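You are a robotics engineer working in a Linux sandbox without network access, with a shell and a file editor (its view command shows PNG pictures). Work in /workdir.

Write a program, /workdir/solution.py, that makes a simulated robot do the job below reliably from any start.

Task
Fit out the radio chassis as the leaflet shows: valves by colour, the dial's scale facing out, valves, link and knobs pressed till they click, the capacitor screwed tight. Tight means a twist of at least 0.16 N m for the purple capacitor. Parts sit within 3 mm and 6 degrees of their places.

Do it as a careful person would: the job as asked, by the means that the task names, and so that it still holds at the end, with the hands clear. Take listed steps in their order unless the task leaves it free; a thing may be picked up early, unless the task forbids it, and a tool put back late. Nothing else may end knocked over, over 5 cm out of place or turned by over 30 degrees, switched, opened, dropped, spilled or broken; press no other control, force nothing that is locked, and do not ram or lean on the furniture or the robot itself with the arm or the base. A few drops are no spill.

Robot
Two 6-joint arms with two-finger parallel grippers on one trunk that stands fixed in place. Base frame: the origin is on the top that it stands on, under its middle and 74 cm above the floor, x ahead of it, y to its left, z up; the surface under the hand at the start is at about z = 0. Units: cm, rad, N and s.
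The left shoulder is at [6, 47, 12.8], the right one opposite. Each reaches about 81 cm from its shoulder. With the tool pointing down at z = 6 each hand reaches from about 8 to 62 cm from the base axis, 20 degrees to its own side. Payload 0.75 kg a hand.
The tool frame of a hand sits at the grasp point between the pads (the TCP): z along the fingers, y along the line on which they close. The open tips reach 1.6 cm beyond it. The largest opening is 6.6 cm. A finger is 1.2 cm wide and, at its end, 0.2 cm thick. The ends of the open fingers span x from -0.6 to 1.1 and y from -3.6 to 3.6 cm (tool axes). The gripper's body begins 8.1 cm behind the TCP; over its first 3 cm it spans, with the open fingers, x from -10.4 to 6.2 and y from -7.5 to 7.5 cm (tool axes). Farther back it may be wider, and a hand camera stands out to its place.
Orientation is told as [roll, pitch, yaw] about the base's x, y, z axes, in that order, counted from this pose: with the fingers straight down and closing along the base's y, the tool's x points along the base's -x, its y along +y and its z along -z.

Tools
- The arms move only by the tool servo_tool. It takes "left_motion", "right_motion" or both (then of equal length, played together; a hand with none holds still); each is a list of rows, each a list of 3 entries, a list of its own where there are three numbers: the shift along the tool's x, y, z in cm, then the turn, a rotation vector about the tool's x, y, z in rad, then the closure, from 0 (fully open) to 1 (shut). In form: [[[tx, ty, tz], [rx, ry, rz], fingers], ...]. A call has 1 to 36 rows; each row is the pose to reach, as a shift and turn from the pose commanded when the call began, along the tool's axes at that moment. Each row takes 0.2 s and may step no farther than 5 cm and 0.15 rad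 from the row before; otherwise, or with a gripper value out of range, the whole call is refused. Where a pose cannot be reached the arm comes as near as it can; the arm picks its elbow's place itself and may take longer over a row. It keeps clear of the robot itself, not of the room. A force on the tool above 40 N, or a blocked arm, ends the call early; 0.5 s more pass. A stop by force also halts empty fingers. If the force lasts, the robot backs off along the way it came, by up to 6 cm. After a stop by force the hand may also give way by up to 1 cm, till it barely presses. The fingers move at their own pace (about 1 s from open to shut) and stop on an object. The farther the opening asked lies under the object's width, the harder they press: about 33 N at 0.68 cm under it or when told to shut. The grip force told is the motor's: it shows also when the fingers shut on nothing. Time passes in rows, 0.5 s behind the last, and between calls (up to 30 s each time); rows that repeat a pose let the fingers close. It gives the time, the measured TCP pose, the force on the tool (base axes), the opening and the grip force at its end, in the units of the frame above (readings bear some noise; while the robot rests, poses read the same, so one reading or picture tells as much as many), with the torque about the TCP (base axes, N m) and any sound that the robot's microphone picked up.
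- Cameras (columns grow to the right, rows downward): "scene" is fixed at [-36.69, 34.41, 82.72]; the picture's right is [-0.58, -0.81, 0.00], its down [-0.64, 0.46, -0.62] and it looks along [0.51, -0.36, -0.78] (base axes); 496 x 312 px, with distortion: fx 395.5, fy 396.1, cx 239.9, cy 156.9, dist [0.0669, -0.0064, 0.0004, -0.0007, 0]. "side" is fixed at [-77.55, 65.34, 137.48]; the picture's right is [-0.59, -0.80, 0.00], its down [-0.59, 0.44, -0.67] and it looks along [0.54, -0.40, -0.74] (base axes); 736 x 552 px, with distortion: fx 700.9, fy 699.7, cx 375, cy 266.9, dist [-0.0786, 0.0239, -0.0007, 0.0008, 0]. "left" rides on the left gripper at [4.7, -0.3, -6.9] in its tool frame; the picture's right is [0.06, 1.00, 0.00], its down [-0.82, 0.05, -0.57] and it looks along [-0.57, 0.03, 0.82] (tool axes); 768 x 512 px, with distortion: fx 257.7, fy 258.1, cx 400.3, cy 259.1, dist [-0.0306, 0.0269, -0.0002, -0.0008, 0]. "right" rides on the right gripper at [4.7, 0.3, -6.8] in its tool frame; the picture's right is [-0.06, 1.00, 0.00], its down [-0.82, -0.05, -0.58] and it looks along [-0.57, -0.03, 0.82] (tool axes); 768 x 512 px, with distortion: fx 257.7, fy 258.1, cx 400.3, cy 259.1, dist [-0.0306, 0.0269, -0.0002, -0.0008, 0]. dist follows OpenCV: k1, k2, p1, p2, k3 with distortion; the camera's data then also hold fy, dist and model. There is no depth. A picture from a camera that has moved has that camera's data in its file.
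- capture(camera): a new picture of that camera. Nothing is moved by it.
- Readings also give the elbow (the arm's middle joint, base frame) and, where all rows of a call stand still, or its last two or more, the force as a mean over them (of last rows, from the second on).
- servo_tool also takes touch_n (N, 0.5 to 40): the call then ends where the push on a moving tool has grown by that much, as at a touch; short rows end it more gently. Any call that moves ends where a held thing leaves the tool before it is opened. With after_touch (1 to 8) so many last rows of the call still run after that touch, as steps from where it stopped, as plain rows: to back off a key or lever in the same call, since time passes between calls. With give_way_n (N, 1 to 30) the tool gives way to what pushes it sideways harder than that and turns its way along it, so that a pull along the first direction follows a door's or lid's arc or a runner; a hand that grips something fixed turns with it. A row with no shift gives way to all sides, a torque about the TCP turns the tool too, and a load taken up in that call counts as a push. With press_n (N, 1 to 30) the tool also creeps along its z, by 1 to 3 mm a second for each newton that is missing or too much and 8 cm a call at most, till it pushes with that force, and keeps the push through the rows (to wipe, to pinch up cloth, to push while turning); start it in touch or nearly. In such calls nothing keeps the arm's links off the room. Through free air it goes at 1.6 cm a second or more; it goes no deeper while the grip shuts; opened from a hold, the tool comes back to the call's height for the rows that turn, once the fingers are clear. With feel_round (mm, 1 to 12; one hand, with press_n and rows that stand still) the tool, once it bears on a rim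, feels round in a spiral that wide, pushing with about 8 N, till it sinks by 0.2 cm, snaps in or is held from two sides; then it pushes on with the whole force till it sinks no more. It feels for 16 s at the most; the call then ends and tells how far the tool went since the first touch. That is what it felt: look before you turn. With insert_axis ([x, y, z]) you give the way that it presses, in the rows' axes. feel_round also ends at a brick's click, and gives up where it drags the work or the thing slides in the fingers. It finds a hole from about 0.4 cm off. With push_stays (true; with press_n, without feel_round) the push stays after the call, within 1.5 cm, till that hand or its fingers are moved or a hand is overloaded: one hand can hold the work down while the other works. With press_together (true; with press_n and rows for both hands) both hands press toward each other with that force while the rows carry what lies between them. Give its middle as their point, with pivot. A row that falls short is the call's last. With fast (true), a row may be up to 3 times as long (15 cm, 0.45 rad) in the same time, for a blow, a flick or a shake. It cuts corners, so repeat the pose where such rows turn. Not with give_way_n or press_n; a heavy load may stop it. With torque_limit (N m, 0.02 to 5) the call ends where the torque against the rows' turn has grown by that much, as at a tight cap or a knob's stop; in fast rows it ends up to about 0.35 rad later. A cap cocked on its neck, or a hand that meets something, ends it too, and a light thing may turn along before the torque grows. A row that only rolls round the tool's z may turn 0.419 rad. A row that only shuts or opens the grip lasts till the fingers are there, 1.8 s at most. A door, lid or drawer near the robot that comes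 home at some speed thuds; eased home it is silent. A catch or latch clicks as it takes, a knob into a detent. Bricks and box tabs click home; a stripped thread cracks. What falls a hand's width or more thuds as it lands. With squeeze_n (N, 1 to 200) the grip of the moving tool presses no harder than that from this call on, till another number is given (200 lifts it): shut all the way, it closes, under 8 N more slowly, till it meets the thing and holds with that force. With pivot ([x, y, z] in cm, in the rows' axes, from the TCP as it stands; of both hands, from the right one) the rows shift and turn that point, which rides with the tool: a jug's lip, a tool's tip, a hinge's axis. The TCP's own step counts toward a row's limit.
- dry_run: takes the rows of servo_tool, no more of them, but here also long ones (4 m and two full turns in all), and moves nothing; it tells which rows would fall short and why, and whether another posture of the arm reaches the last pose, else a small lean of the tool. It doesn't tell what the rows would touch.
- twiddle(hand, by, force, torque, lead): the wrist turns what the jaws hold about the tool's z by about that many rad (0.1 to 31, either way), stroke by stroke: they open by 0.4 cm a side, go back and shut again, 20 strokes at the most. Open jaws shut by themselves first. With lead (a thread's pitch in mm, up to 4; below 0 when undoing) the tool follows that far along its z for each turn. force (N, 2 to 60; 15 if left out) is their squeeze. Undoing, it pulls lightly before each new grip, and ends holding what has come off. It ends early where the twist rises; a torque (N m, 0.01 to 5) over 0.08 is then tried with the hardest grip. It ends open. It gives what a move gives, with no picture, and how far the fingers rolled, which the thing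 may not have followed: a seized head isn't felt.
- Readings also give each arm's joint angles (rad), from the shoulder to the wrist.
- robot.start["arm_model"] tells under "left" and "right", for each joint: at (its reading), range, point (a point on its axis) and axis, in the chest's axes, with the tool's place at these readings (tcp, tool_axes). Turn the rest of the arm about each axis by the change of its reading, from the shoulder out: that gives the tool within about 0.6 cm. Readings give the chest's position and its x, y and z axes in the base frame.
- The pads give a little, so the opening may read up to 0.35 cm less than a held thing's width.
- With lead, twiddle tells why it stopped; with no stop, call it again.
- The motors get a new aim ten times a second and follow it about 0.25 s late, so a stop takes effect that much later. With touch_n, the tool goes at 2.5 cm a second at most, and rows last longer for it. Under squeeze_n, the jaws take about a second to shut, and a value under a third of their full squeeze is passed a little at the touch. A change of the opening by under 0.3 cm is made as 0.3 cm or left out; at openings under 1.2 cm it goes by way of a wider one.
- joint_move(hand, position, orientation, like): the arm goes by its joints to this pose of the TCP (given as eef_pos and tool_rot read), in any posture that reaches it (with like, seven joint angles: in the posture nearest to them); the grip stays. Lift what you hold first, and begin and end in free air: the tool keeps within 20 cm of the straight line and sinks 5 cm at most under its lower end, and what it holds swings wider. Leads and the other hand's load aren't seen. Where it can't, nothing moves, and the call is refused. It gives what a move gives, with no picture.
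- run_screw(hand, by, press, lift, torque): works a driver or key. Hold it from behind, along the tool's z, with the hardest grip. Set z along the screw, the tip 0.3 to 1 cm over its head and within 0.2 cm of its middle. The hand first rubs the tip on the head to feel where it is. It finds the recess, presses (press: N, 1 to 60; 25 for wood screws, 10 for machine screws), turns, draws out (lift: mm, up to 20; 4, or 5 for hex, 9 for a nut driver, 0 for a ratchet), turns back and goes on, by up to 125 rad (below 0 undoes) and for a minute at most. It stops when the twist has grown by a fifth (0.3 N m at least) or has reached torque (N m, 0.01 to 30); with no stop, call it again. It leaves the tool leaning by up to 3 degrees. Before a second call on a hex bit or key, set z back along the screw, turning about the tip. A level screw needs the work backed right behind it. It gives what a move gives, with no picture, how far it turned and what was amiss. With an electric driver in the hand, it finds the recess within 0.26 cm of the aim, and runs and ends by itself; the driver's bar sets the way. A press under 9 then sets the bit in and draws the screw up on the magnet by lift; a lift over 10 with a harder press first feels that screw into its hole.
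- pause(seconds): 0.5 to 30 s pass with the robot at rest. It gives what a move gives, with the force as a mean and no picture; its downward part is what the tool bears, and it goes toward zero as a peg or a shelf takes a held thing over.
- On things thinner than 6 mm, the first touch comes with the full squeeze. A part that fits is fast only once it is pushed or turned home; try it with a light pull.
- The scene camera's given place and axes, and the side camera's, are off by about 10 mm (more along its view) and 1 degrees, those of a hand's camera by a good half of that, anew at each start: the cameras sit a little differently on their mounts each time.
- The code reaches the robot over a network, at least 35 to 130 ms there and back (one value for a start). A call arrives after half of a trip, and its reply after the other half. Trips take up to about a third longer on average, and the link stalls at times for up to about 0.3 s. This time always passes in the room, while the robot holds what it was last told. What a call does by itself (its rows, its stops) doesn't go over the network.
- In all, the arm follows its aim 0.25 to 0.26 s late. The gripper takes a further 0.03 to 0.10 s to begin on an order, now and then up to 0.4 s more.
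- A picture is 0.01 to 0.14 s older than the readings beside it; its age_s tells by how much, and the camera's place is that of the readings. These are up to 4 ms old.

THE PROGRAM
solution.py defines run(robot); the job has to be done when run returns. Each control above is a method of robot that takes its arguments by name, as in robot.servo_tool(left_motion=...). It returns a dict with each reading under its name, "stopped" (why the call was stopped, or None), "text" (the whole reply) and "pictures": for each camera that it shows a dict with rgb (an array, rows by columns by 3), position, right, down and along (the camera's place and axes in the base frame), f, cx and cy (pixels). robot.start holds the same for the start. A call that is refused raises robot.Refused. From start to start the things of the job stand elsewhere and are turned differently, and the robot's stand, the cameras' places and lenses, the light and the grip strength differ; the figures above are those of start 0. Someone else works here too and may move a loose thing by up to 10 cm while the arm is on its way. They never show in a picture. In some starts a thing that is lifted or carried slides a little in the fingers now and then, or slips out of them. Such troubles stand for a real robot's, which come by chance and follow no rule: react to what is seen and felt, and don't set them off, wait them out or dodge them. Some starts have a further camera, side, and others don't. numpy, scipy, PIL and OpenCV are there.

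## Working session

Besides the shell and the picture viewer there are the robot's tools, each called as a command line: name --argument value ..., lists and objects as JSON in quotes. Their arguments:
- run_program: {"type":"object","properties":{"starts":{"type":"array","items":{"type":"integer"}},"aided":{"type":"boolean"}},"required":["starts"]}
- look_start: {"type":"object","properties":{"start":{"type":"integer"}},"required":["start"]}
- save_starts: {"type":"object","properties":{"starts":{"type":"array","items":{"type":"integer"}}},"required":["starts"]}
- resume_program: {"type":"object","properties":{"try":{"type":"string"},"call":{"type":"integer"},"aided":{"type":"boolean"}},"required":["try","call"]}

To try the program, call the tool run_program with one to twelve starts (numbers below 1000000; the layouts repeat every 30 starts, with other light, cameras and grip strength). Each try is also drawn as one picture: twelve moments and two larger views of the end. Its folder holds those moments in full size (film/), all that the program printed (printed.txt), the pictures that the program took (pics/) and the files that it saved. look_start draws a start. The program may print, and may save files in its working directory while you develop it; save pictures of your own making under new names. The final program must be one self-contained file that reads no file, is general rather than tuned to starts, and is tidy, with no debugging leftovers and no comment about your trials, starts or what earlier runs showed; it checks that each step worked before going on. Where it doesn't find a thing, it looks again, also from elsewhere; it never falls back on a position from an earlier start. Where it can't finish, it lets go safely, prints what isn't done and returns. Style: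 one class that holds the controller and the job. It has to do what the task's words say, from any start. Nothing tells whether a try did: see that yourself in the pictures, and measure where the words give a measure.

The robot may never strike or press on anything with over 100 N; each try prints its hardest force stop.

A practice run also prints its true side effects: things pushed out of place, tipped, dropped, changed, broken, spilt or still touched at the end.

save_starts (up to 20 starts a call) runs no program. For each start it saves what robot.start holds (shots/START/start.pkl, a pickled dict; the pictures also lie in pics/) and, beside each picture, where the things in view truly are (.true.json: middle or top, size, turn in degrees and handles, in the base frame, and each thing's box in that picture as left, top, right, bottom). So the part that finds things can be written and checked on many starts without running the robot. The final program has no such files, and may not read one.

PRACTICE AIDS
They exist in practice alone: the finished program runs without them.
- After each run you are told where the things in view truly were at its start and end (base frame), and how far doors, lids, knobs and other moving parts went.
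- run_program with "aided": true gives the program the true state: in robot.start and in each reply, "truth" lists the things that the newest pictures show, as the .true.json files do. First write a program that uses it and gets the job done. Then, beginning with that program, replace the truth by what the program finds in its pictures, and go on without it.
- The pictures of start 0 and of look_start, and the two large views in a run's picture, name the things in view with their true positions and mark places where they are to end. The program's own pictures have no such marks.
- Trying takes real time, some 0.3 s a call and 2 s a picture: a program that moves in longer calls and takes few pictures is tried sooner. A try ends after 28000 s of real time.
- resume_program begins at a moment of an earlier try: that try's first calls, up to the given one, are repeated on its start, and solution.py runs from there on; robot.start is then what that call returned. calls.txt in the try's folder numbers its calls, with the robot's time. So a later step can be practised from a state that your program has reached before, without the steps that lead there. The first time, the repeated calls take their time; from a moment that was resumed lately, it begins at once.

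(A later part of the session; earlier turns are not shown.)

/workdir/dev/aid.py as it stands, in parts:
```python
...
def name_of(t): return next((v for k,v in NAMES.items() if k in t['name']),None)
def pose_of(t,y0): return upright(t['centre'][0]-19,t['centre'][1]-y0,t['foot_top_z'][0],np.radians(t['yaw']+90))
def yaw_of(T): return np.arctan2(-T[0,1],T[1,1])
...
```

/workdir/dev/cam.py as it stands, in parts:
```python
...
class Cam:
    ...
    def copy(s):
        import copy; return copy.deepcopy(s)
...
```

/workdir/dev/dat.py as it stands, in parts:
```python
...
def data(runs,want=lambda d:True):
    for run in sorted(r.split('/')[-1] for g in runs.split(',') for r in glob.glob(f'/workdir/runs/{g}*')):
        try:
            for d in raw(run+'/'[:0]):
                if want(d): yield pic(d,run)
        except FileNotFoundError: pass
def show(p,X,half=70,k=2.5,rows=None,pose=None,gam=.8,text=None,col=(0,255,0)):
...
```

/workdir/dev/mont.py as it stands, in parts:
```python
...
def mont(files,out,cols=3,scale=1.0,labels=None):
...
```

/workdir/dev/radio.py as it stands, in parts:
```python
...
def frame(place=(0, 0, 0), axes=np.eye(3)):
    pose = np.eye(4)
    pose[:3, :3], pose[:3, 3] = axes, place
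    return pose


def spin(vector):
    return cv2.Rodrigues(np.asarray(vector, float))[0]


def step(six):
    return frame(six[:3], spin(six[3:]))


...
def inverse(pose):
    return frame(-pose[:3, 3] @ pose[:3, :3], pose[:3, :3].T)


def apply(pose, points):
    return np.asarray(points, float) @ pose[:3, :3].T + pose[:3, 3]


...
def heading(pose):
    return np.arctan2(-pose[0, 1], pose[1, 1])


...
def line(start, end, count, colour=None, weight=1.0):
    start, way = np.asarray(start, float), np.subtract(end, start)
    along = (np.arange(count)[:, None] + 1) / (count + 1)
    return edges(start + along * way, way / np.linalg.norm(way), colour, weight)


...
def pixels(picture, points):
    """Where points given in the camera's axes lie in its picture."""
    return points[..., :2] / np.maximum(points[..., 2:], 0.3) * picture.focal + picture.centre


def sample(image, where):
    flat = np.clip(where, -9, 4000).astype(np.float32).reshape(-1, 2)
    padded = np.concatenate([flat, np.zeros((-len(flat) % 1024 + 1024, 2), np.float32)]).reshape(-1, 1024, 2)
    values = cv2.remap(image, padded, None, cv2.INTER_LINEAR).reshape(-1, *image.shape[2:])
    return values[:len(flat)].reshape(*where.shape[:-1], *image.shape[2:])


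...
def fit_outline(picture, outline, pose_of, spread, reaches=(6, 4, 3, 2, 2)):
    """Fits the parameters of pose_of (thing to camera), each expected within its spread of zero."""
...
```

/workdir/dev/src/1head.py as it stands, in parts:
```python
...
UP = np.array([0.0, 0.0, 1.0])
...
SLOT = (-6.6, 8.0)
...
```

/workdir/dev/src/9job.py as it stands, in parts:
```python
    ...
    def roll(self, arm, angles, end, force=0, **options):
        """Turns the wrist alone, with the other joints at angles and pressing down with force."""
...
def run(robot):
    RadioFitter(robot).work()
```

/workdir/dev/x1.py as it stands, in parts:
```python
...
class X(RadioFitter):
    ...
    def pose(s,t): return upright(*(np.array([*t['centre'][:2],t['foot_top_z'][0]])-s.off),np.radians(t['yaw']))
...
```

```bash
cd /workdir; for r in runs/016_*; do echo == $r; awk '/STEP 10 dial/{f=1} /STEP 11/{f=0} f' $r/say.txt | cut -c1-190 | head -24; done 2>&1 | head -230
```

```text
== runs/016_start30
STEP 10 dial call 420
PLAN dial right lean 0.20 yaw 79/90 cost 1.4 from [ -2.46 -32.97   0.6 ] call 423 t 651 cpu 0.2/50
   look 426 1.2 0.49 shift [-0.    0.14  0.02] true-est [ 0.06  0.03 -0.02] dyaw 0.3 tilt 0
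   look 430 0.45 0.45 shift [-0.04  0.1   0.14] true-est [ 0.1  -0.07 -0.16] dyaw 0.2 tilt 0
   held 435 free 0.41 shift [-0.03 -0.   -0.01] lean [ 0.  0. -0.] true-est [ 0.01 -0.05 -0.12] dyaw 0.0 tilt 0 gap 0.27
   refer 35 0.50 shift [-0.06  0.08  0.02] rot [ 0.1  -0.02 -0.04]
   held 437 over 0.36 shift [0.   0.05 0.1 ] lean [ 0.  -0.8  0. ] true-est [ 0.01 -0.28 -0.09] dyaw -0.2 tilt 0 gap 0.27
      sink True to 6.6 off [-0.06 -0.03] z 6.51
      slot True [-0.07  0.01  2.05] ([12.4, 7.8, 8.9], [5.9, 12.0], 3)
      sink False to 4.4 off [-0.07  0.06] z 4.81
   seat False [-0.07  0.06  0.61] force [0.1, 8.9, 3.9]
   refer 42 0.64 shift [ 0.04 -0.01 -0.1 ] rot [-0.1  -0.   -0.01]
   held 453 over 0.26 shift [-0.02  0.02  0.11] lean [ 0.1 -1.   0.3] true-est [ 0.06 -0.11 -0.31] dyaw -0.3 tilt 3 gap 0.27
   refer 39 0.59 shift [0.01 0.01 0.07] rot [ 0.04 -0.03  0.03]
   held 458 over 0.35 shift [ 0.01 -0.18 -0.13] lean [-0.  -0.9  0.1] true-est [ 0.07  0.05 -0.4 ] dyaw -0.4 tilt 3 gap 0.27
      sink True to 6.6 off [0.02 0.09] z 6.65
      slot False [0.01 0.05 2.1 ] ([12.5, 8.1, 9.0], [5.9, 12.2], 4)
   refer 40 0.57 shift [-0.01 -0.03 -0.03] rot [-0.03 -0.    0.  ]
   held 469 over 0.35 shift [-0.01  0.06  0.15] lean [-0.  -1.4  0.3] true-est [ 0.13  0.   -0.54] dyaw -0.2 tilt 4 gap 0.27
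   refer 44 0.68 shift [-0.02  0.02  0.01] rot [-0.02 -0.09 -0.06]
   held 474 over 0.33 shift [-0.01 -0.01  0.02] lean [-0.  -1.4  0.3] true-est [ 0.07  0.05 -0.44] dyaw -0.1 tilt 3 gap 0.27
      sink True to 6.6 off [-0.25 -0.06] z 6.59
      slot True [-0.26 -0.14  1.74] ([12.5, 7.8, 8.5], [5.5, 11.5], 3)
      sink True to 4.4 off [-0.3  -0.07] z 4.57
== runs/016_start31
STEP 10 dial call 455
PLAN dial right lean 0.20 yaw 81/90 cost 1.5 from [ -0.99 -30.05   0.6 ] call 458 t 681 cpu 0.2/51
   look 461 1.2 0.59 shift [-0.13 -0.52 -0.01] true-est [ 0.01 -0.12  0.01] dyaw -0.5 tilt 0
   look 463 1.2 0.60 shift [-0.01 -0.09  0.14] true-est [ 0.02 -0.03 -0.14] dyaw -0.5 tilt 0
   look 469 0.45 0.50 shift [-0.1   0.11  0.05] true-est [ 0.11 -0.14 -0.19] dyaw -0.4 tilt 0
   held 474 free 0.50 shift [-0.01  0.02  0.06] lean [ 0.  0. -0.] true-est [ 0.04  0.05 -0.23] dyaw 0.1 tilt 0 gap 0.29
   refer 29 0.48 shift [-0.18 -0.09  0.08] rot [-0.01  0.11  0.08]
   held 476 over 0.45 shift [0.02 0.03 0.09] lean [-0.  -0.6 -0.1] true-est [ 0.15 -0.1  -0.39] dyaw -0.6 tilt 0 gap 0.29
   refer 32 0.52 shift [-0.06 -0.05  0.11] rot [ 0.1   0.04 -0.05]
   held 481 over 0.44 shift [-0.02  0.02  0.08] lean [-0.  -0.7 -0.2] true-est [ 0.18 -0.07 -0.44] dyaw -0.1 tilt 0 gap 0.29
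      sink True to 6.6 off [-0.16  0.08] z 6.61
      slot True [-0.15  0.01  1.99] ([12.5, 7.9, 8.5], [5.7, 11.3], 0)
      sink True to 4.4 off [-0.2  -0.03] z 4.63
      press 4 [-0.2  -0.02  0.44] [0.0, 8.8, 8.6]
   seat False [-0.2  -0.02  0.44] force [0.0, 8.8, 8.6]
   refer 30 0.48 shift [-0.02 -0.01  0.02] rot [ 0.14  0.06 -0.2 ]
   held 497 over 0.48 shift [0.01 0.01 0.06] lean [-0.  -0.9 -0.2] true-est [ 0.24  0.   -0.58] dyaw 0.4 tilt 0 gap 0.29
   refer 27 0.47 shift [ 0.04  0.01 -0.05] rot [ 0.03 -0.02  0.  ]
   held 502 over 0.46 shift [-0.01 -0.02  0.03] lean [ 0.  -0.4 -0. ] true-est [ 0.13  0.06 -0.54] dyaw -0.0 tilt 1 gap 0.29
      sink True to 6.6 off [-0.15  0.15] z 6.62
      slot False [-0.19 -0.04  2.21] ([12.4, 7.9, 8.6], [5.7, 11.5], 1)
   refer 34 0.56 shift [ 0.13  0.1  -0.23] rot [-0.11 -0.02  0.24]
   held 515 over 0.47 shift [ 0.01 -0.11 -0.12] lean [ 0.1 -0.3  0.3] true-est [ 0.01  0.09 -0.27] dyaw 0.2 tilt 1 gap 0.29
   refer 28 0.48 shift [-0.08 -0.05  0.1 ] rot [ 0.04  0.01 -0.08]
== runs/016_start35
STEP 10 dial call 487
PLAN dial right lean 0.20 yaw 92/90 cost 1.7 from [ -1.07 -30.11   0.6 ] call 490 t 732 cpu 0.2/57
   look 493 1.2 0.67 shift [-0.06  0.02  0.24] true-est [ 0.03  0.09 -0.24] dyaw -0.5 tilt 0
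   look 497 0.45 0.51 shift [-0.06 -0.    0.03] true-est [ 0.08  0.09 -0.27] dyaw -0.3 tilt 0
   held 501 free 0.43 shift [0.02 0.02 0.05] lean [ 0.1 -0.2  0.5] true-est [ 0.02  0.13 -0.27] dyaw 0.4 tilt 0 gap 0.28
   refer 25 0.44 shift [-0.06  0.02  0.15] rot [ 0.02 -0.07  0.03]
   held 503 over 0.44 shift [-0.03  0.05  0.11] lean [ 0.  -0.8 -0. ] true-est [ 0.11 -0.03 -0.35] dyaw -0.2 tilt 1 gap 0.28
      sink True to 6.6 off [-0.11 -0.05] z 6.56
      slot True [-0.01 -0.08  1.93] ([12.5, 7.9, 8.7], [5.9, 11.5], 1)
      sink True to 4.4 off [-0.03 -0.08] z 4.6
      press 4 [-0.06 -0.1   0.25] [0.2, 7.1, 6.9]
   seat True [-0.06 -0.1   0.25] force [0.2, 7.1, 6.9]
   refer False shift [0. 0. 0.] rot [0. 0. 0.]
   HOME dial True 0.52 [0. 0. 0.] true-est [ 0.  -0.1  0. ] dyaw 0.0 tilt 0
== runs/016_start36
STEP 10 dial call 449
PLAN dial right lean 0.20 yaw 96/90 cost 1.5 from [ -1.55 -31.34   0.6 ] call 452 t 684 cpu 0.2/53
   look 455 1.2 0.59 shift [ 0.14  0.16 -0.04] true-est [ 0.01 -0.03  0.04] dyaw -0.1 tilt 0
   look 459 0.45 0.43 shift [-0.07 -0.02  0.09] true-est [ 0.08 -0.   -0.06] dyaw 0.2 tilt 0
   held 464 free 0.42 shift [0.03 0.   0.01] lean [0.1 0.  0.4] true-est [-0.03 -0.04 -0.01] dyaw 0.1 tilt 0 gap 0.28
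   refer 35 0.54 shift [-0.18 -0.01 -0.05] rot [-0.04  0.12  0.1 ]
   held 466 over 0.33 shift [ 0.   -0.01  0.01] lean [0.  0.5 0.1] true-est [ 0.1  -0.13  0.09] dyaw 0.4 tilt 0 gap 0.28
      sink True to 6.6 off [-0.    0.09] z 6.35
      slot True [-0.05 -0.01  1.97] ([12.4, 7.9, 9.0], [6.2, 11.8], 1)
      sink True to 4.4 off [-0.07  0.01] z 4.64
      press 4 [-0.04 -0.01  0.34] [-0.1, 8.9, 5.1]
   seat True [-0.04 -0.01  0.34] force [-0.1, 8.9, 5.1]
   refer 33 0.52 shift [ 0.    0.01 -0.05] rot [ 0.01  0.05 -0.02]
   HOME dial True 0.50 [0. 0. 0.] true-est [ 0.  -0.1  0. ] dyaw 0.0 tilt 0
== runs/016_start39
STEP 10 dial call 420
PLAN dial right lean 0.20 yaw 71/90 cost 1.5 from [  0.5  -28.25   0.6 ] call 423 t 652 cpu 0.2/52
   look 426 1.2 0.54 shift [-0.08 -0.03  0.18] true-est [ 0.08  0.08 -0.18] dyaw -0.4 tilt 0
   look 429 0.45 0.52 shift [-0.03 -0.05  0.06] true-est [ 0.11  0.12 -0.24] dyaw -0.5 tilt 0
   held 433 free 0.49 shift [-0.02 -0.01 -0.02] lean [-0.1  0.2 -0.4] true-est [ 0.06  0.14 -0.26] dyaw -0.3 tilt 0 gap 0.28
   refer 37 0.65 shift [-0.01  0.02  0.  ] rot [ 0.04 -0.11 -0.02]
   held 435 over 0.31 shift [ 0.01  0.01 -0.02] lean [-0.2  0.1 -0.5] true-est [ 0.01  0.1  -0.1 ] dyaw -0.1 tilt 0 gap 0.28
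      sink True to 6.6 off [ 0.04 -0.11] z 6.49
      slot True [ 0.07 -0.13  1.82] ([12.5, 8.0, 8.7], [5.9, 11.5], 1)
      sink True to 4.4 off [ 0.05 -0.1 ] z 4.4
      press 4 [ 0.06 -0.1   0.05] [-0.7, -3.2, 4.8]
   seat True [ 0.06 -0.1   0.05] force [-0.7, -3.2, 4.8]
   refer 35 0.62 shift [ 0.   -0.01 -0.02] rot [ 0.03 -0.04 -0.1 ]
   HOME dial True 0.47 [0. 0. 0.] true-est [0.1 0.  0. ] dyaw 0.0 tilt 0
== runs/016_start41
== runs/016_start42
STEP 10 dial call 426
PLAN dial right lean 0.20 yaw 94/90 cost 1.6 from [ -4.47 -25.07   0.6 ] call 429 t 650 cpu 0.2/51
   look 432 1.2 0.65 shift [-0.03  0.21  0.06] true-est [-0.   -0.14 -0.06] dyaw 0.0 tilt 0
   look 436 0.45 0.34 shift [-0.07 -0.    0.09] true-est [ 0.07 -0.14 -0.15] dyaw -0.1 tilt 0
   held 443 free 0.34 shift [-0.01 -0.    0.03] lean [0.  0.  0.1] true-est [ 0.08 -0.05 -0.12] dyaw 0.4 tilt 0 gap 0.27
   refer 36 0.58 shift [-0.09 -0.15  0.13] rot [ 0.11 -0.03 -0.1 ]
   held 445 over 0.32 shift [-0.03 -0.01  0.  ] lean [ 0.   0.2 -0. ] true-est [ 0.14  0.04 -0.17] dyaw 0.2 tilt 0 gap 0.27
   refer 36 0.58 shift [-0.06 -0.07  0.1 ] rot [ 0.12  0.   -0.03]
   held 450 over 0.33 shift [ 0.01 -0.01 -0.  ] lean [ 0.1  0.4 -0. ] true-est [ 0.25  0.09 -0.23] dyaw 0.1 tilt 0 gap 0.27
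      sink True to 6.6 off [-0.11  0.  ] z 6.51
      slot True [-0.14 -0.13  1.67] ([12.5, 7.9, 8.4], [5.7, 11.2], 1)
      sink True to 4.4 off [-0.16 -0.11] z 4.45
      press 4 [-0.17 -0.12  0.23] [-2.2, -4.2, 5.6]
   seat True [-0.17 -0.12  0.23] force [-2.2, -4.2, 5.6]
   refer 27 0.47 shift [ 0.05  0.02 -0.09] rot [ 0.06  0.07 -0.11]
   HOME dial True 0.27 [0. 0. 0.] true-est [ 0.  -0.1  0. ] dyaw 0.0 tilt 0
== runs/016_start44
STEP 10 dial call 441
PLAN dial right lean 0.20 yaw 98/90 cost 1.5 from [ -1.88 -29.75   0.6 ] call 444 t 678 cpu 0.2/52
   look 447 1.2 0.46 shift [ 0.23 -1.23  0.11] true-est [ 0.15  0.09 -0.11] dyaw -0.6 tilt 0
   look 449 1.2 0.45 shift [ 0.01  0.09 -0.11] true-est [ 0.15 -0.01 -0.01] dyaw -0.7 tilt 0
   look 452 0.45 0.28 shift [-0.07  0.09  0.08] true-est [ 0.21 -0.1  -0.09] dyaw -0.3 tilt 0
   held 456 free 0.15 shift [0. 0. 0.] lean [0. 0. 0.] true-est [ 0.27 -0.08 -0.09] dyaw 0.6 tilt 1 gap 0.27
   refer 44 0.64 shift [-0.08 -0.07 -0.1 ] rot [-0.05  0.06  0.05]
   held 458 over 0.31 shift [ 0.04 -0.    0.  ] lean [-0.1  0.1 -0.3] true-est [ 0.09 -0.13  0.09] dyaw -0.0 tilt 1 gap 0.27
   refer 42 0.62 shift [ 0.    0.01 -0.02] rot [ 0.03 -0.04 -0.05]
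   held 463 over 0.33 shift [0.03 0.02 0.05] lean [-0.1 -0.  -0.3] true-est [ 0.1  -0.22  0.21] dyaw 0.1 tilt 1 gap 0.27
      sink True to 6.6 off [-0.01  0.03] z 6.33
      slot False [-0.1   0.05  2.1 ] ([12.4, 7.8, 9.2], [6.2, 12.2], 2)
   refer 36 0.55 shift [-0.03  0.05 -0.07] rot [ 0.21 -0.06 -0.53]
   held 476 over 0.37 shift [-0.01 -0.03  0.23] lean [-0.2 -0.7 -0.5] true-est [ 0.15 -0.1  -0.11] dyaw 0.4 tilt 2 gap 0.27
   refer 35 0.50 shift [-0.04  0.    0.05] rot [ 0.05 -0.11 -0.17]
   held 480 over 0.35 shift [-0.03 -0.02 -0.02] lean [-0.2 -0.7 -0.6] true-est [ 0.13 -0.12 -0.16] dyaw 1.2 tilt 2 gap 0.27
      sink True to 6.6 off [-0.12 -0.01] z 6.51
      slot True [-0.09  0.02  1.78] ([12.5, 7.9, 8.7], [5.8, 11.7], 2)
      sink True to 4.4 off [-0.1   0.09] z 4.39
      press 4 [-0.11  0.08  0.08] [-0.2, 6.9, 7.2]
   seat True [-0.11  0.08  0.08] force [-0.2, 6.9, 7.2]
   refer 41 0.65 shift [-0.01 -0.01 -0.01] rot [ 0.04 -0.1  -0.07]
   HOME dial True 0.11 [0. 0. 0.] true-est [ 0.  -0.1  0. ] dyaw 0.0 tilt 0
== runs/016_start45
STEP 10 dial call 510
PLAN dial right lean 0.40 yaw 72/90 cost 2.6 from [ -0.15 -26.14   0.6 ] call 513 t 798 cpu 0.2/56
   look 516 1.2 0.56 shift [-0.36 -0.09  0.06] true-est [ 0.1  -0.07 -0.06] dyaw -0.9 tilt 0
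   look 522 0.45 0.45 shift [-0.06  0.1   0.05] true-est [ 0.16 -0.17 -0.12] dyaw -0.6 tilt 0
   held 527 free 0.32 shift [-0.    0.03  0.09] lean [ 0.2 -0.3  0.4] true-est [ 0.01 -0.17 -0.28] dyaw -0.1 tilt 0 gap 0.3
   refer 36 0.58 shift [ 0.01 -0.19  0.14] rot [ 0.04 -0.16 -0.1 ]
   held 529 over 0.30 shift [-0.04  0.04 -0.06] lean [-0.  -0.8 -0.2] true-est [ 0.15  0.08 -0.56] dyaw 0.0 tilt 0 gap 0.3
   refer 31 0.57 shift [-0.05 -0.04  0.02] rot [ 0.1  -0.04 -0.01]
   held 534 over 0.31 shift [ 0.   -0.03 -0.03] lean [-0.  -0.6 -0.2] true-est [ 0.16  0.15 -0.45] dyaw -0.1 tilt 0 gap 0.3
   refer 31 0.57 shift [ 0.    0.01 -0.03] rot [ 0.19  0.04 -0.08]
   held 539 over 0.33 shift [ 0.03 -0.09 -0.08] lean [ 0.   0.3 -0. ] true-est [ 0.07  0.2  -0.39] dyaw 0.4 tilt 0 gap 0.3
      sink True to 6.6 off [-0.08  0.08] z 6.57
      slot True [-0.09 -0.26  1.86] ([12.4, 12.9, 8.4], [5.6, 11.3], 1)
      sink True to 4.4 off [-0.19 -0.21] z 4.67
      press 4 [-0.18 -0.2   0.44] [-1.0, 1.0, 6.1]
   seat False [-0.18 -0.2   0.44] force [-1.0, 1.0, 6.1]
   refer 45 0.71 shift [-0.04 -0.03  0.01] rot [ 0.09 -0.1  -0.15]
   held 553 over 0.34 shift [0.01 0.02 0.02] lean [ 0.  -0.3 -0. ] true-est [ 0.1   0.18 -0.47] dyaw 0.4 tilt 1 gap 0.3
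   refer 34 0.62 shift [ 0.03 -0.   -0.07] rot [ 0.16  0.03 -0.04]
   held 558 over 0.40 shift [-0.02  0.    0.05] lean [ 0.1 -0.4 -0. ] true-est [ 0.17  0.19 -0.34] dyaw -0.1 tilt 1 gap 0.3
      sink True to 6.6 off [-0.18  0.14] z 6.51
      slot False [-0.08  0.33  2.68] ([12.5, 13.5, 9.3], [6.3, 12.2], 2)
   refer 39 0.70 shift [-0.03  0.02  0.04] rot [ 0.29 -0.12 -0.22]
   held 570 over 0.34 shift [ 0.03  0.   -0.03] lean [ 0.1 -0.2  0.1] true-est [ 0.14  0.2  -0.44] dyaw 0.7 tilt 1 gap 0.3
== runs/016_start47
STEP 10 dial call 431
PLAN dial right lean 0.20 yaw 78/90 cost 1.2 from [ -3.4  -26.85   0.6 ] call 434 t 650 cpu 0.2/52
   look 437 1.2 0.56 shift [-0.    0.03 -0.06] true-est [-0.09 -0.08  0.06] dyaw -0.2 tilt 0
   look 439 0.45 0.43 shift [-0.06  0.05  0.12] true-est [-0.03 -0.12 -0.06] dyaw -0.3 tilt 0
   held 443 free 0.43 shift [0.04 0.01 0.1 ] lean [-0.1  0.  -0.2] true-est [-0.18 -0.05 -0.12] dyaw 0.3 tilt 1 gap 0.3
   refer 43 0.61 shift [ 0.01 -0.01 -0.07] rot [-0.05  0.05  0.1 ]
   held 445 over 0.33 shift [-0.02  0.02  0.06] lean [-0.1  0.1 -0.2] true-est [ 0.02 -0.09 -0.05] dyaw -0.1 tilt 0 gap 0.3
      sink True to 6.6 off [-0.06 -0.06] z 6.44
      slot True [-0.05 -0.09  2.05] ([12.4, 7.8, 9.0], [6.0, 12.0], 2)
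      sink False to 4.4 off [-0.07 -0.05] z 4.79
   seat False [-0.07 -0.05  0.59] force [-0.7, 8.1, 3.8]
   refer 45 0.67 shift [-0.02  0.02  0.01] rot [ 0.    0.01 -0.03]
   held 463 over 0.24 shift [0.   0.03 0.12] lean [-0.1 -0.3 -0.3] true-est [-0.01 -0.09 -0.29] dyaw -0.0 tilt 2 gap 0.3
   refer 45 0.67 shift [0.02 0.   0.01] rot [-0.   -0.    0.02]
   held 466 over 0.24 shift [-0.01 -0.    0.04] lean [-0.1 -0.2 -0.3] true-est [ 0.01 -0.01 -0.39] dyaw 0.1 tilt 2 gap 0.3
      sink True to 6.6 off [0.09 0.07] z 6.45
      slot True [-0.06 -0.08  1.85] ([12.4, 7.8, 8.6], [5.6, 11.7], 3)
      sink True to 4.4 off [-0.07 -0.02] z 4.68
      press 4 [-0.08 -0.02  0.46] [1.6, 9.7, 7.9]
   seat False [-0.08 -0.02  0.46] force [1.6, 9.7, 7.9]
   refer 40 0.62 shift [ 0.04 -0.01 -0.01] rot [-0.   -0.02 -0.04]
   held 478 over 0.34 shift [-0.01 -0.08 -0.49] lean [-0.2  0.2 -0.4] true-est [-0.06  0.03  0.05] dyaw -0.2 tilt 2 gap 0.3
   refer 44 0.65 shift [-0.05  0.01 -0.01] rot [0.03 0.07 0.06]
   held 481 over 0.29 shift [ 0.02  0.   -0.01] lean [-0.2  0.2 -0.2] true-est [-0.02 -0.04 -0.03] dyaw 0.0 tilt 3 gap 0.3
```

```bash
cd /workdir; ls runs/017_start62/pics/*.png | awk -F/ '{print $4}' | sed -n '100,162p' | tr '\n' ' '; cat dev/mont.py
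```

```text
463_left.png 465_left.png 482_left.png 488_right.png 492_right.png 498_right.png 500_right.png 505_right.png 520_right.png 536_right.png 540_right.png 546_right.png 551_right.png 564_right.png 569_right.png 583_right.png 586_right.png 599_right.png 604_right.png 632_right.png 634_right.png 637_right.png 644_right.png 646_right.png 650_right.png 661_right.png 664_right.png 674_right.png 688_right.png 693_right.png 708_right.png 713_right.png 728_right.png 733_right.png 746_right.png 751_right.png 774_right.png 777_right.png 782_right.png 784_right.png 789_right.png 803_right.png 816_right.png 821_right.png 831_right.png 836_right.png 852_right.png 857_right.png 869_right.png 874_right.png 890_right.png 895_right.png 920_right.png 922_right.png 927_right.png 929_right.png 934_right.png 947_right.png 958_right.png 964_right.png 976_right.png 979_right.png 995_right.png import sys,cv2,numpy as np
def mont(files,out,cols=3,scale=1.0,labels=None):
    ims=[cv2.imread(f) if isinstance(f,str) else f for f in files]
    h=max(i.shape[0] for i in ims); w=max(i.shape[1] for i in ims)
    rows=(len(ims)+cols-1)//cols
    M=np.zeros((rows*h,cols*w,3),np.uint8)
    for k,i in enumerate(ims):
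        r,c=divmod(k,cols); M[r*h:r*h+i.shape[0],c*w:c*w+i.shape[1]]=i
        if labels: cv2.putText(M,str(labels[k]),(c*w+4,r*h+18),0,0.6,(0,255,255),2)
    if scale!=1: M=cv2.resize(M,None,fx=scale,fy=scale,interpolation=cv2.INTER_AREA if scale<1 else cv2.INTER_CUBIC)
    cv2.imwrite(out,M)
if __name__=='__main__':
    mont(sys.argv[4:],sys.argv[1],int(sys.argv[2]),float(sys.argv[3]),labels=[f.split('/')[-1][:-4] if 'shots' not in f else f.split('/')[1] for f in sys.argv[4:]])
```

```bash
cd /workdir; python - <<'E'
import sys; sys.path.insert(0,'dev')
from mont import *
ns=[492,498,500,505,520,546,604,634]
mont([cv2.imread(f'runs/017_start62/pics/{n}_right.png')[::-1,::-1][100:512,130:640].copy() for n in ns],'/tmp/m.png',4,1.0,ns)
E
```

```text
(no output)
```

View /tmp/m.png

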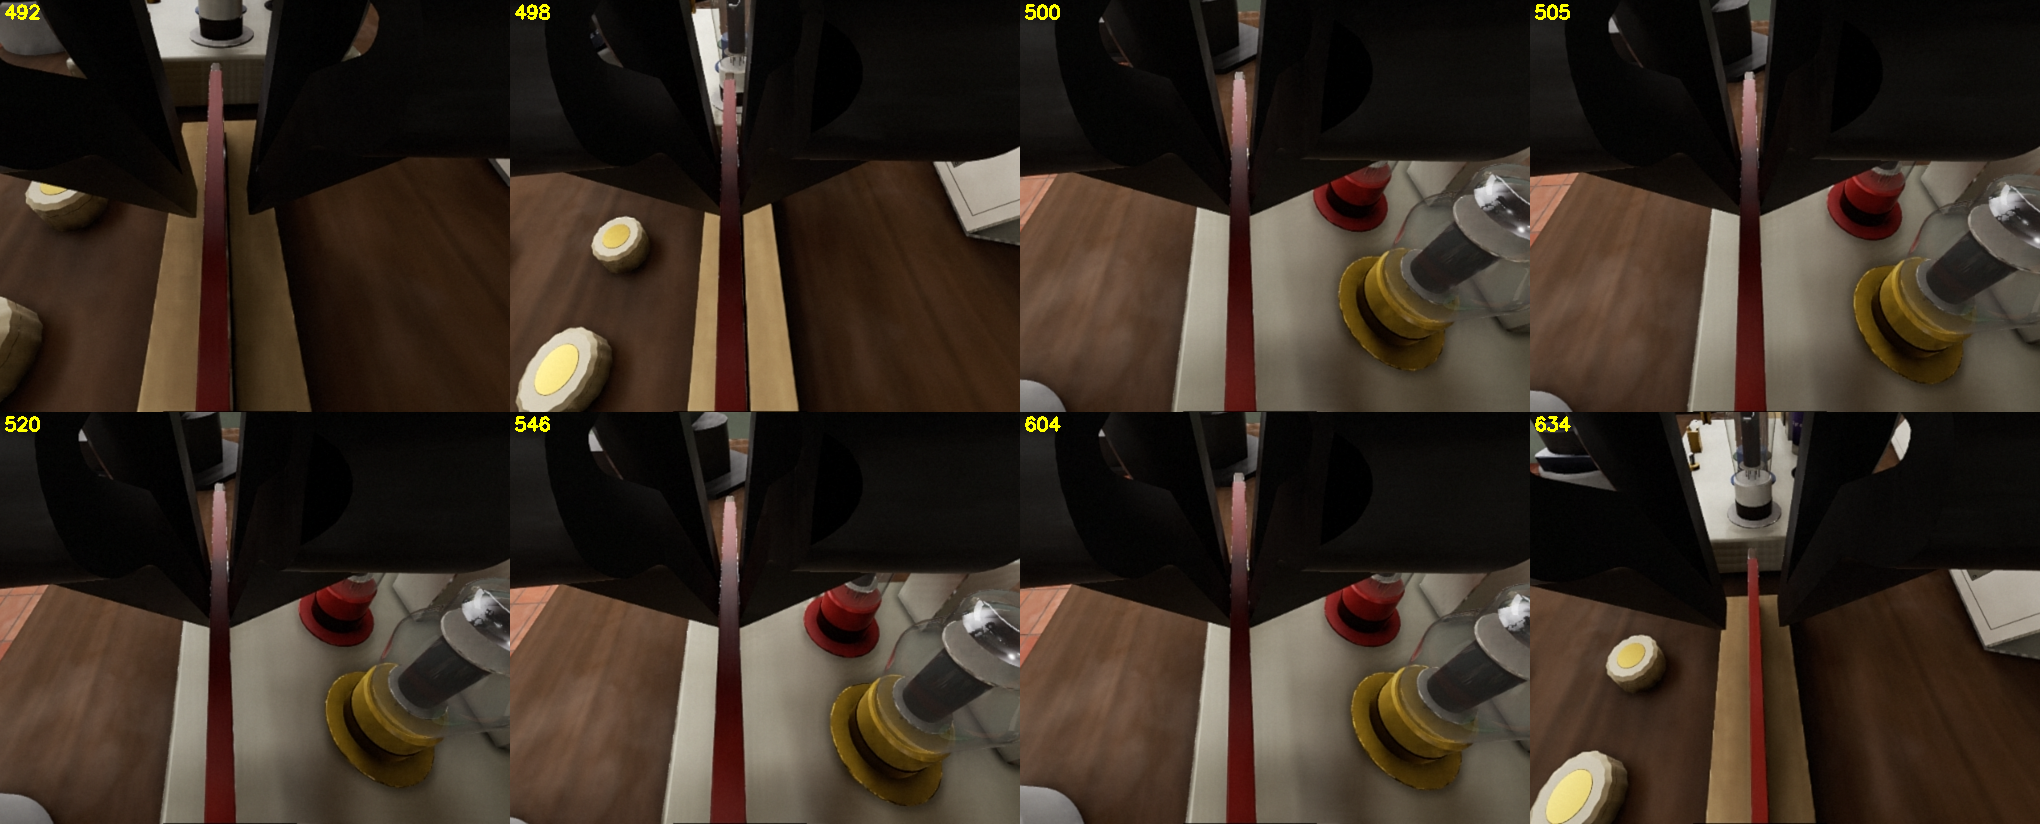

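```bash
cd /workdir/dev; python - <<'E'
from dat import *
best=[]
for p in data('016',lambda d:d['tag'] in('over','home') and d['name'] in ('link','red','yellow','green','shield','capacitor','can','knob')):
    for e in (-5.9,5.9):
        X=np.array([SLOT[0],SLOT[1]+e,7.0]); c=apply(inverse(p.pose),X)
        if c[2]>1 and sample(p.clear,pixels(p,c[None]+np.array([[1,0,0],[-1,0,0],[0,1,0],[0,-1,0]]))).all():
            best.append((np.linalg.norm(c),p.run,p.n,p.name,show(p,X,45,5,text=f'{p.run} {p.n} {np.linalg.norm(c):.1f} {p.name} {p.pose[:3,3]}',gam=.6)))
    best=sorted(best,key=lambda b:b[0])[:40]
seen=set(); out=[]
for b in best:
    if (b[1],b[3]) not in seen: seen.add((b[1],b[3])); out.append(b[4])
mont(out[:8],'/tmp/m.png',4)
E
```

```text
(no output)
```

View /tmp/m.png

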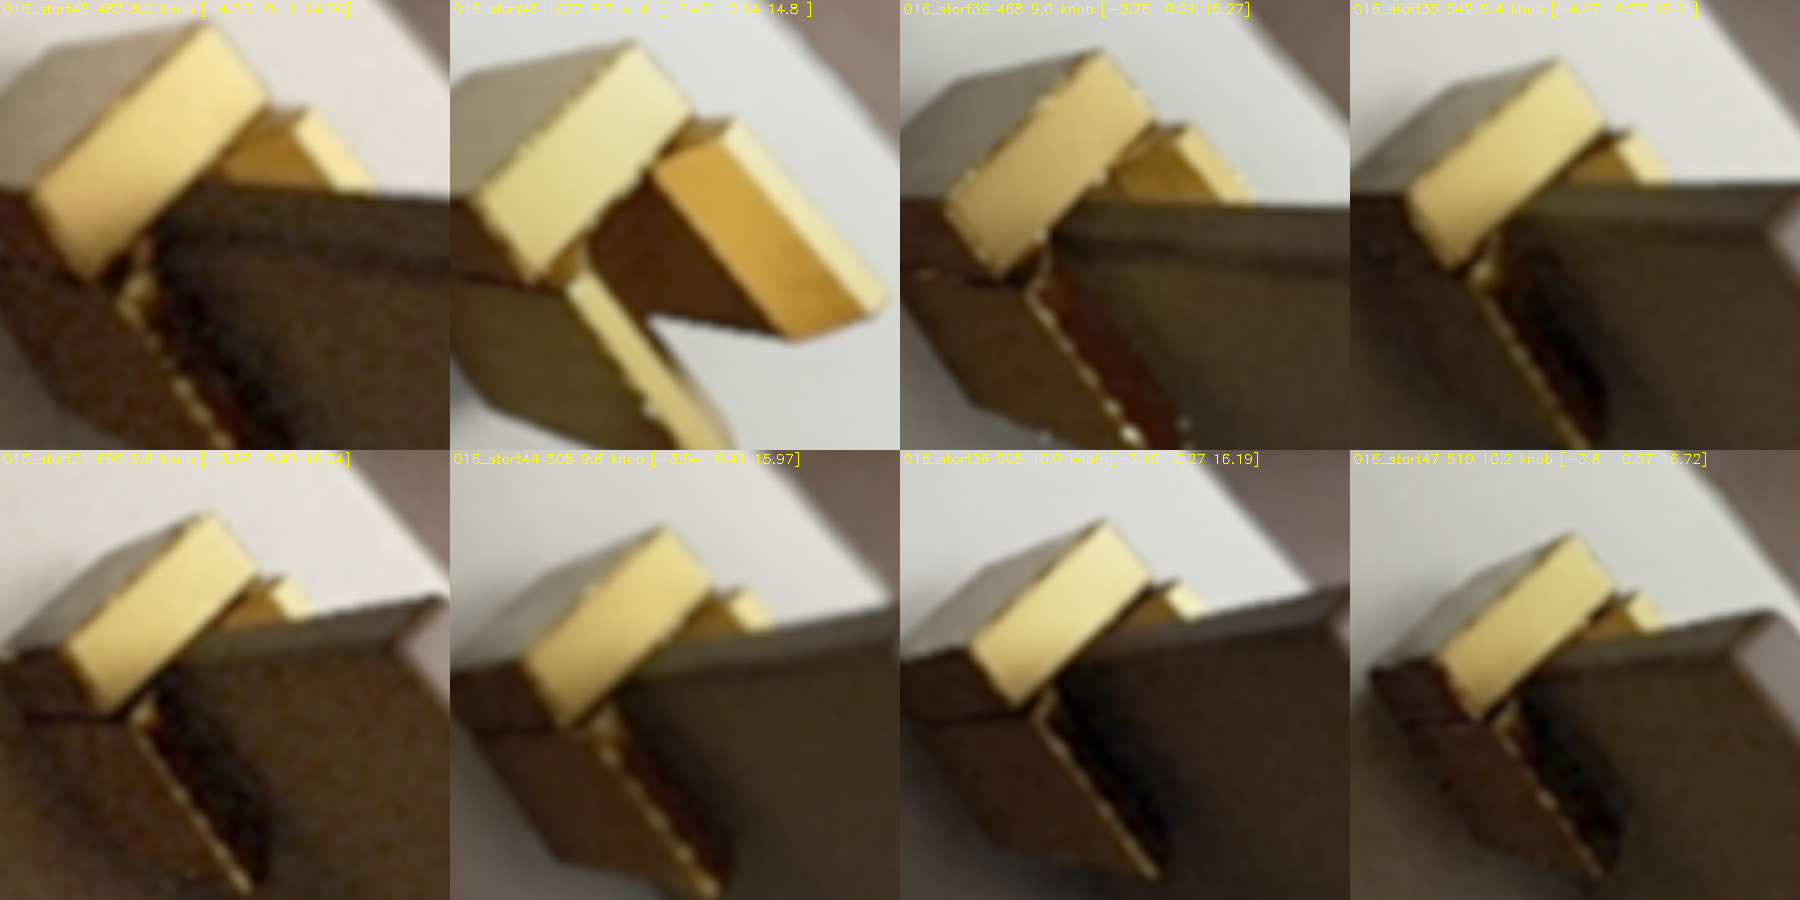

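```bash
cd /workdir/dev; python - <<'E'
from dat import *
out=[];seen=set()
for p in data('016',lambda d:d['tag'] in('over',) and d['name']=='dial'):
    if p.run in seen: continue
    seen.add(p.run)
    o=np.ascontiguousarray((255*(np.clip(p.rgb,0,255)/255)**.6).astype(np.uint8)[::-1,::-1,::-1][:,270:470]); o=cv2.resize(o,None,fx=1,fy=1.0)
    cv2.putText(o,p.run[9:],(3,13),0,0.45,(0,255,255),1); out.append(o)
mont(out,'/tmp/m.png',9)
E
```

```text
(no output)
```

View /tmp/m.png

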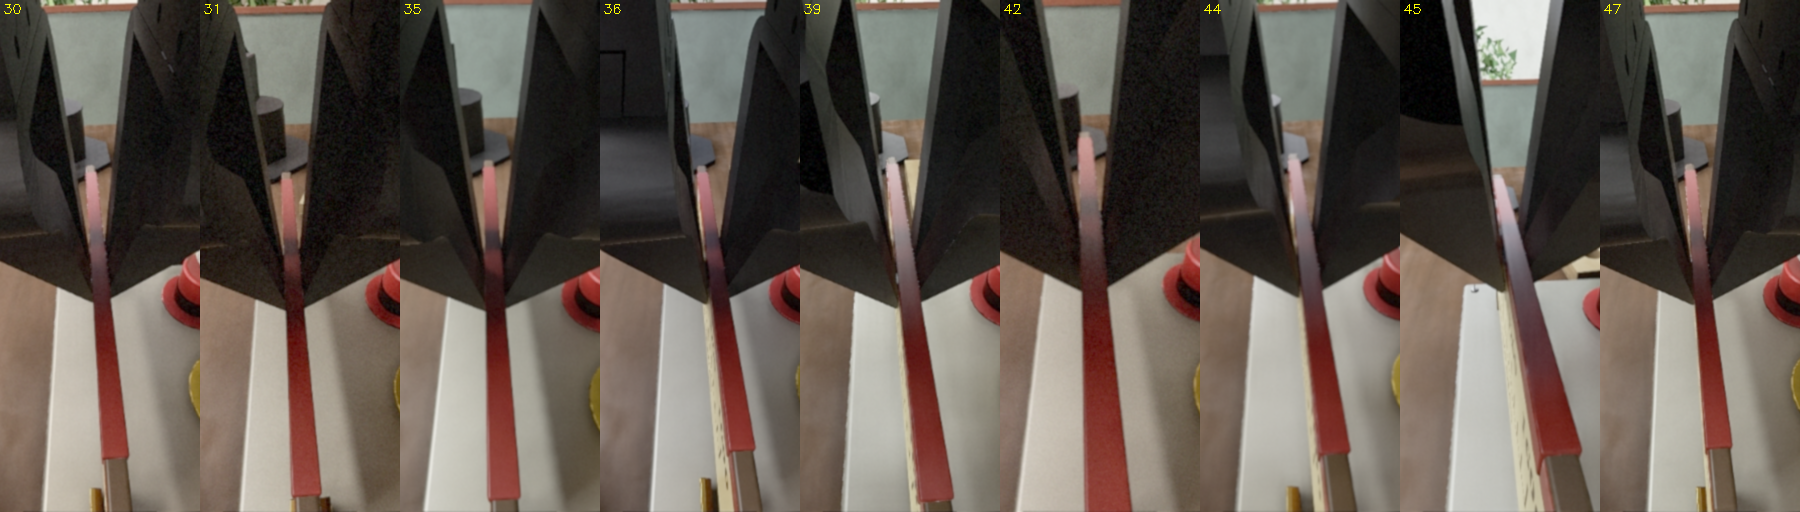

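```bash
cd /workdir/dev; cat > ds.py <<'E'
from dat import *
import pickle,os
P=list(data('016',lambda d:d.get('name')=='dial'))
def strip_outline(eye,w,L,band):
    corners=np.array([[w,L],[-w,L],[-w,-L],[w,-L]]); rows=[]
    for a,b,n in zip(corners,np.roll(corners,-1,0),(5,30,5,30)):
        z=5.5-band*(n>5 and eye[0]/a[0]>1)
        rows.append(line((*a,z),(*b,z),n,(1,1,1),1 if n==5 else 0.3))
    return np.vstack(rows)
def fit(p,pose,w,L,band,spread):
    red=SimpleNamespace(**vars(p)); red.rgb=np.repeat(np.maximum(p.rgb[...,:1]-p.rgb[...,1:2],0)+15,3,2)
    T=p.pose@inverse(p.cam); pivot=frame(apply(pose,4.1*UP),spin((0,0,heading(T))))
    posed=lambda v:pivot@step(v)@inverse(pivot)@pose
    f=fit_outline(red,lambda eye:strip_outline(eye,w,L,band),lambda v:inverse(p.pose)@posed(v),spread,(30,16,8,4,3,2))
    return posed(f.values),f
if __name__=='__main__':
  for w,L,band in ((.24,5.25,.5),(.25,5.25,.5),(.25,5.25,.3),(.25,5.25,.7),(.25,5.2,.5)):
    R={}
    for p in P:
        t=[t for t in p.truth if name_of(t)=='dial']
        if not t: continue
        t=t[0]; c=np.array(t['centre'])-(19,p.y0,0); c[2]=np.mean(t['foot_top_z'])
        q,f=fit(p,p.guess,w,L,band,[.3,.1,.3,1e-5,1e-5 if p.tag in('close','low') else .1,.02])
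        d=(c-apply(q,2.75*UP)); T=p.pose@inverse(p.cam); d=d@spin((0,0,heading(T)))
        pit=np.degrees(np.arcsin(q[2,1])); tt=np.degrees((t['foot_top_z'][1]-t['foot_top_z'][0]-5.5)/12)
        R.setdefault(p.tag,[]).append([*d,abs(pit)-tt,f.share])
        if len(sys.argv)>1 and (w,L,band)==(.25,5.25,.5): print(p.run,p.n,p.tag,d,round(pit,1),round(tt,1),round(f.share,2))
    print(w,L,band)
    for k,v in R.items(): v=np.array(v); print('  ',k,len(v),'med',np.median(v,0),'mad',1.5*np.median(abs(v-np.median(v,0)),0),'max',abs(v).max(0)[:4])
E
python ds.py
```

```text
0.24 5.25 0.5
   close 18 med [ 0.   -0.06 -0.06  0.    1.  ] mad [0.12 0.08 0.13 0.   0.  ] max [2.03 0.16 0.85 7.16]
   low 13 med [-0.03 -0.09 -0.16  0.    0.71] mad [0.14 0.05 0.12 0.   0.06] max [1.05 0.35 0.8  7.16]
   held 13 med [ 0.   -0.05 -0.14  0.65  0.76] mad [0.14 0.06 0.07 0.67 0.18] max [1.33 0.18 0.35 2.82]
   over 92 med [ 0.08 -0.15 -0.17  0.06  0.6 ] mad [0.35 0.09 0.26 1.41 0.31] max [1.91 0.3  1.84 6.8 ]
   slot 47 med [ 0.1  -0.18 -0.12  0.26  0.59] mad [0.45 0.09 0.25 1.11 0.36] max [ 1.94  0.32  1.63 12.36]
   home 9 med [-0.12 -0.08  0.05  0.51  1.  ] mad [0.06 0.08 0.03 0.23 0.  ] max [ 1.48  0.13  1.34 12.63]
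0.25 5.25 0.5
   close 18 med [-0.   -0.07 -0.04  0.    1.  ] mad [0.12 0.07 0.13 0.   0.  ] max [2.03 0.15 0.99 7.16]
   low 13 med [-0.11 -0.1  -0.11  0.    0.69] mad [0.06 0.04 0.08 0.   0.09] max [1.37 0.32 0.8  7.16]
   held 13 med [-0.04 -0.06 -0.08  0.96  0.75] mad [0.17 0.06 0.11 0.43 0.16] max [1.33 0.21 0.35 2.7 ]
   over 92 med [ 0.11 -0.16 -0.18  0.33  0.58] mad [0.47 0.1  0.34 1.77 0.28] max [1.92 0.31 1.85 6.81]
   slot 47 med [ 0.16 -0.19 -0.09  0.63  0.5 ] mad [0.54 0.07 0.32 1.56 0.34] max [ 1.92  0.32  1.65 13.1 ]
   home 9 med [-0.14 -0.08  0.11  1.09  1.  ] mad [0.03 0.06 0.04 1.05 0.  ] max [ 1.45  0.12  1.36 11.28]
0.25 5.25 0.3
   close 18 med [-0.   -0.07 -0.04  0.    1.  ] mad [0.12 0.08 0.13 0.   0.  ] max [2.03 0.16 0.84 7.16]
   low 13 med [-0.1  -0.1  -0.15  0.    0.69] mad [0.08 0.06 0.09 0.   0.04] max [1.02 0.36 0.8  7.16]
   held 13 med [-0.03 -0.06 -0.11  1.16  0.75] mad [0.15 0.06 0.15 0.37 0.16] max [1.35 0.2  0.35 2.54]
   over 92 med [ 0.09 -0.16 -0.22  0.53  0.63] mad [0.44 0.09 0.28 1.59 0.25] max [1.91 0.31 1.85 6.83]
   slot 47 med [ 0.12 -0.19 -0.13  0.63  0.54] mad [0.48 0.08 0.32 1.62 0.31] max [ 1.94  0.32  1.64 12.27]
   home 9 med [-0.14 -0.08  0.11  1.09  1.  ] mad [0.03 0.06 0.04 1.03 0.  ] max [ 1.47  0.12  1.36 11.93]
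0.25 5.25 0.7
   close 18 med [-0.   -0.07 -0.04  0.    0.98] mad [0.13 0.07 0.13 0.   0.02] max [2.03 0.21 0.97 7.16]
   low 13 med [-0.1  -0.1  -0.12  0.    0.67] mad [0.08 0.04 0.09 0.   0.09] max [1.38 0.32 0.8  7.16]
   held 13 med [-0.07 -0.06 -0.07  0.96  0.71] mad [0.14 0.07 0.09 0.44 0.17] max [1.35 0.28 0.38 2.45]
   over 92 med [ 0.13 -0.16 -0.18  0.25  0.52] mad [0.48 0.09 0.35 1.6  0.34] max [1.92 0.31 1.85 6.8 ]
   slot 47 med [ 0.17 -0.18 -0.06  0.3   0.5 ] mad [0.56 0.09 0.34 2.03 0.34] max [ 1.94  0.32  1.63 12.26]
   home 9 med [-0.14 -0.07  0.11  1.09  0.97] mad [0.04 0.07 0.03 1.04 0.04] max [ 1.45  0.12  1.38 11.15]
0.25 5.2 0.5
   close 18 med [ 0.05 -0.07 -0.1   0.    0.99] mad [0.12 0.07 0.19 0.   0.01] max [2.03 0.22 0.99 7.16]
   low 13 med [-0.05 -0.11 -0.14  0.    0.69] mad [0.05 0.05 0.1  0.   0.05] max [0.72 0.32 0.81 7.16]
   held 13 med [ 0.02 -0.03 -0.09  1.27  0.73] mad [0.22 0.05 0.1  0.92 0.18] max [1.63 0.19 0.36 4.45]
   over 92 med [ 0.1  -0.16 -0.18  0.86  0.61] mad [0.42 0.1  0.31 1.44 0.29] max [1.92 0.31 1.85 6.81]
   slot 47 med [ 0.09 -0.19 -0.1   1.02  0.51] mad [0.38 0.09 0.31 1.72 0.32] max [ 1.92  0.32  1.66 13.04]
   home 9 med [-0.14 -0.08  0.1   0.99  0.98] mad [0.02 0.06 0.06 0.52 0.02] max [ 1.46  0.12  1.36 11.32]
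```

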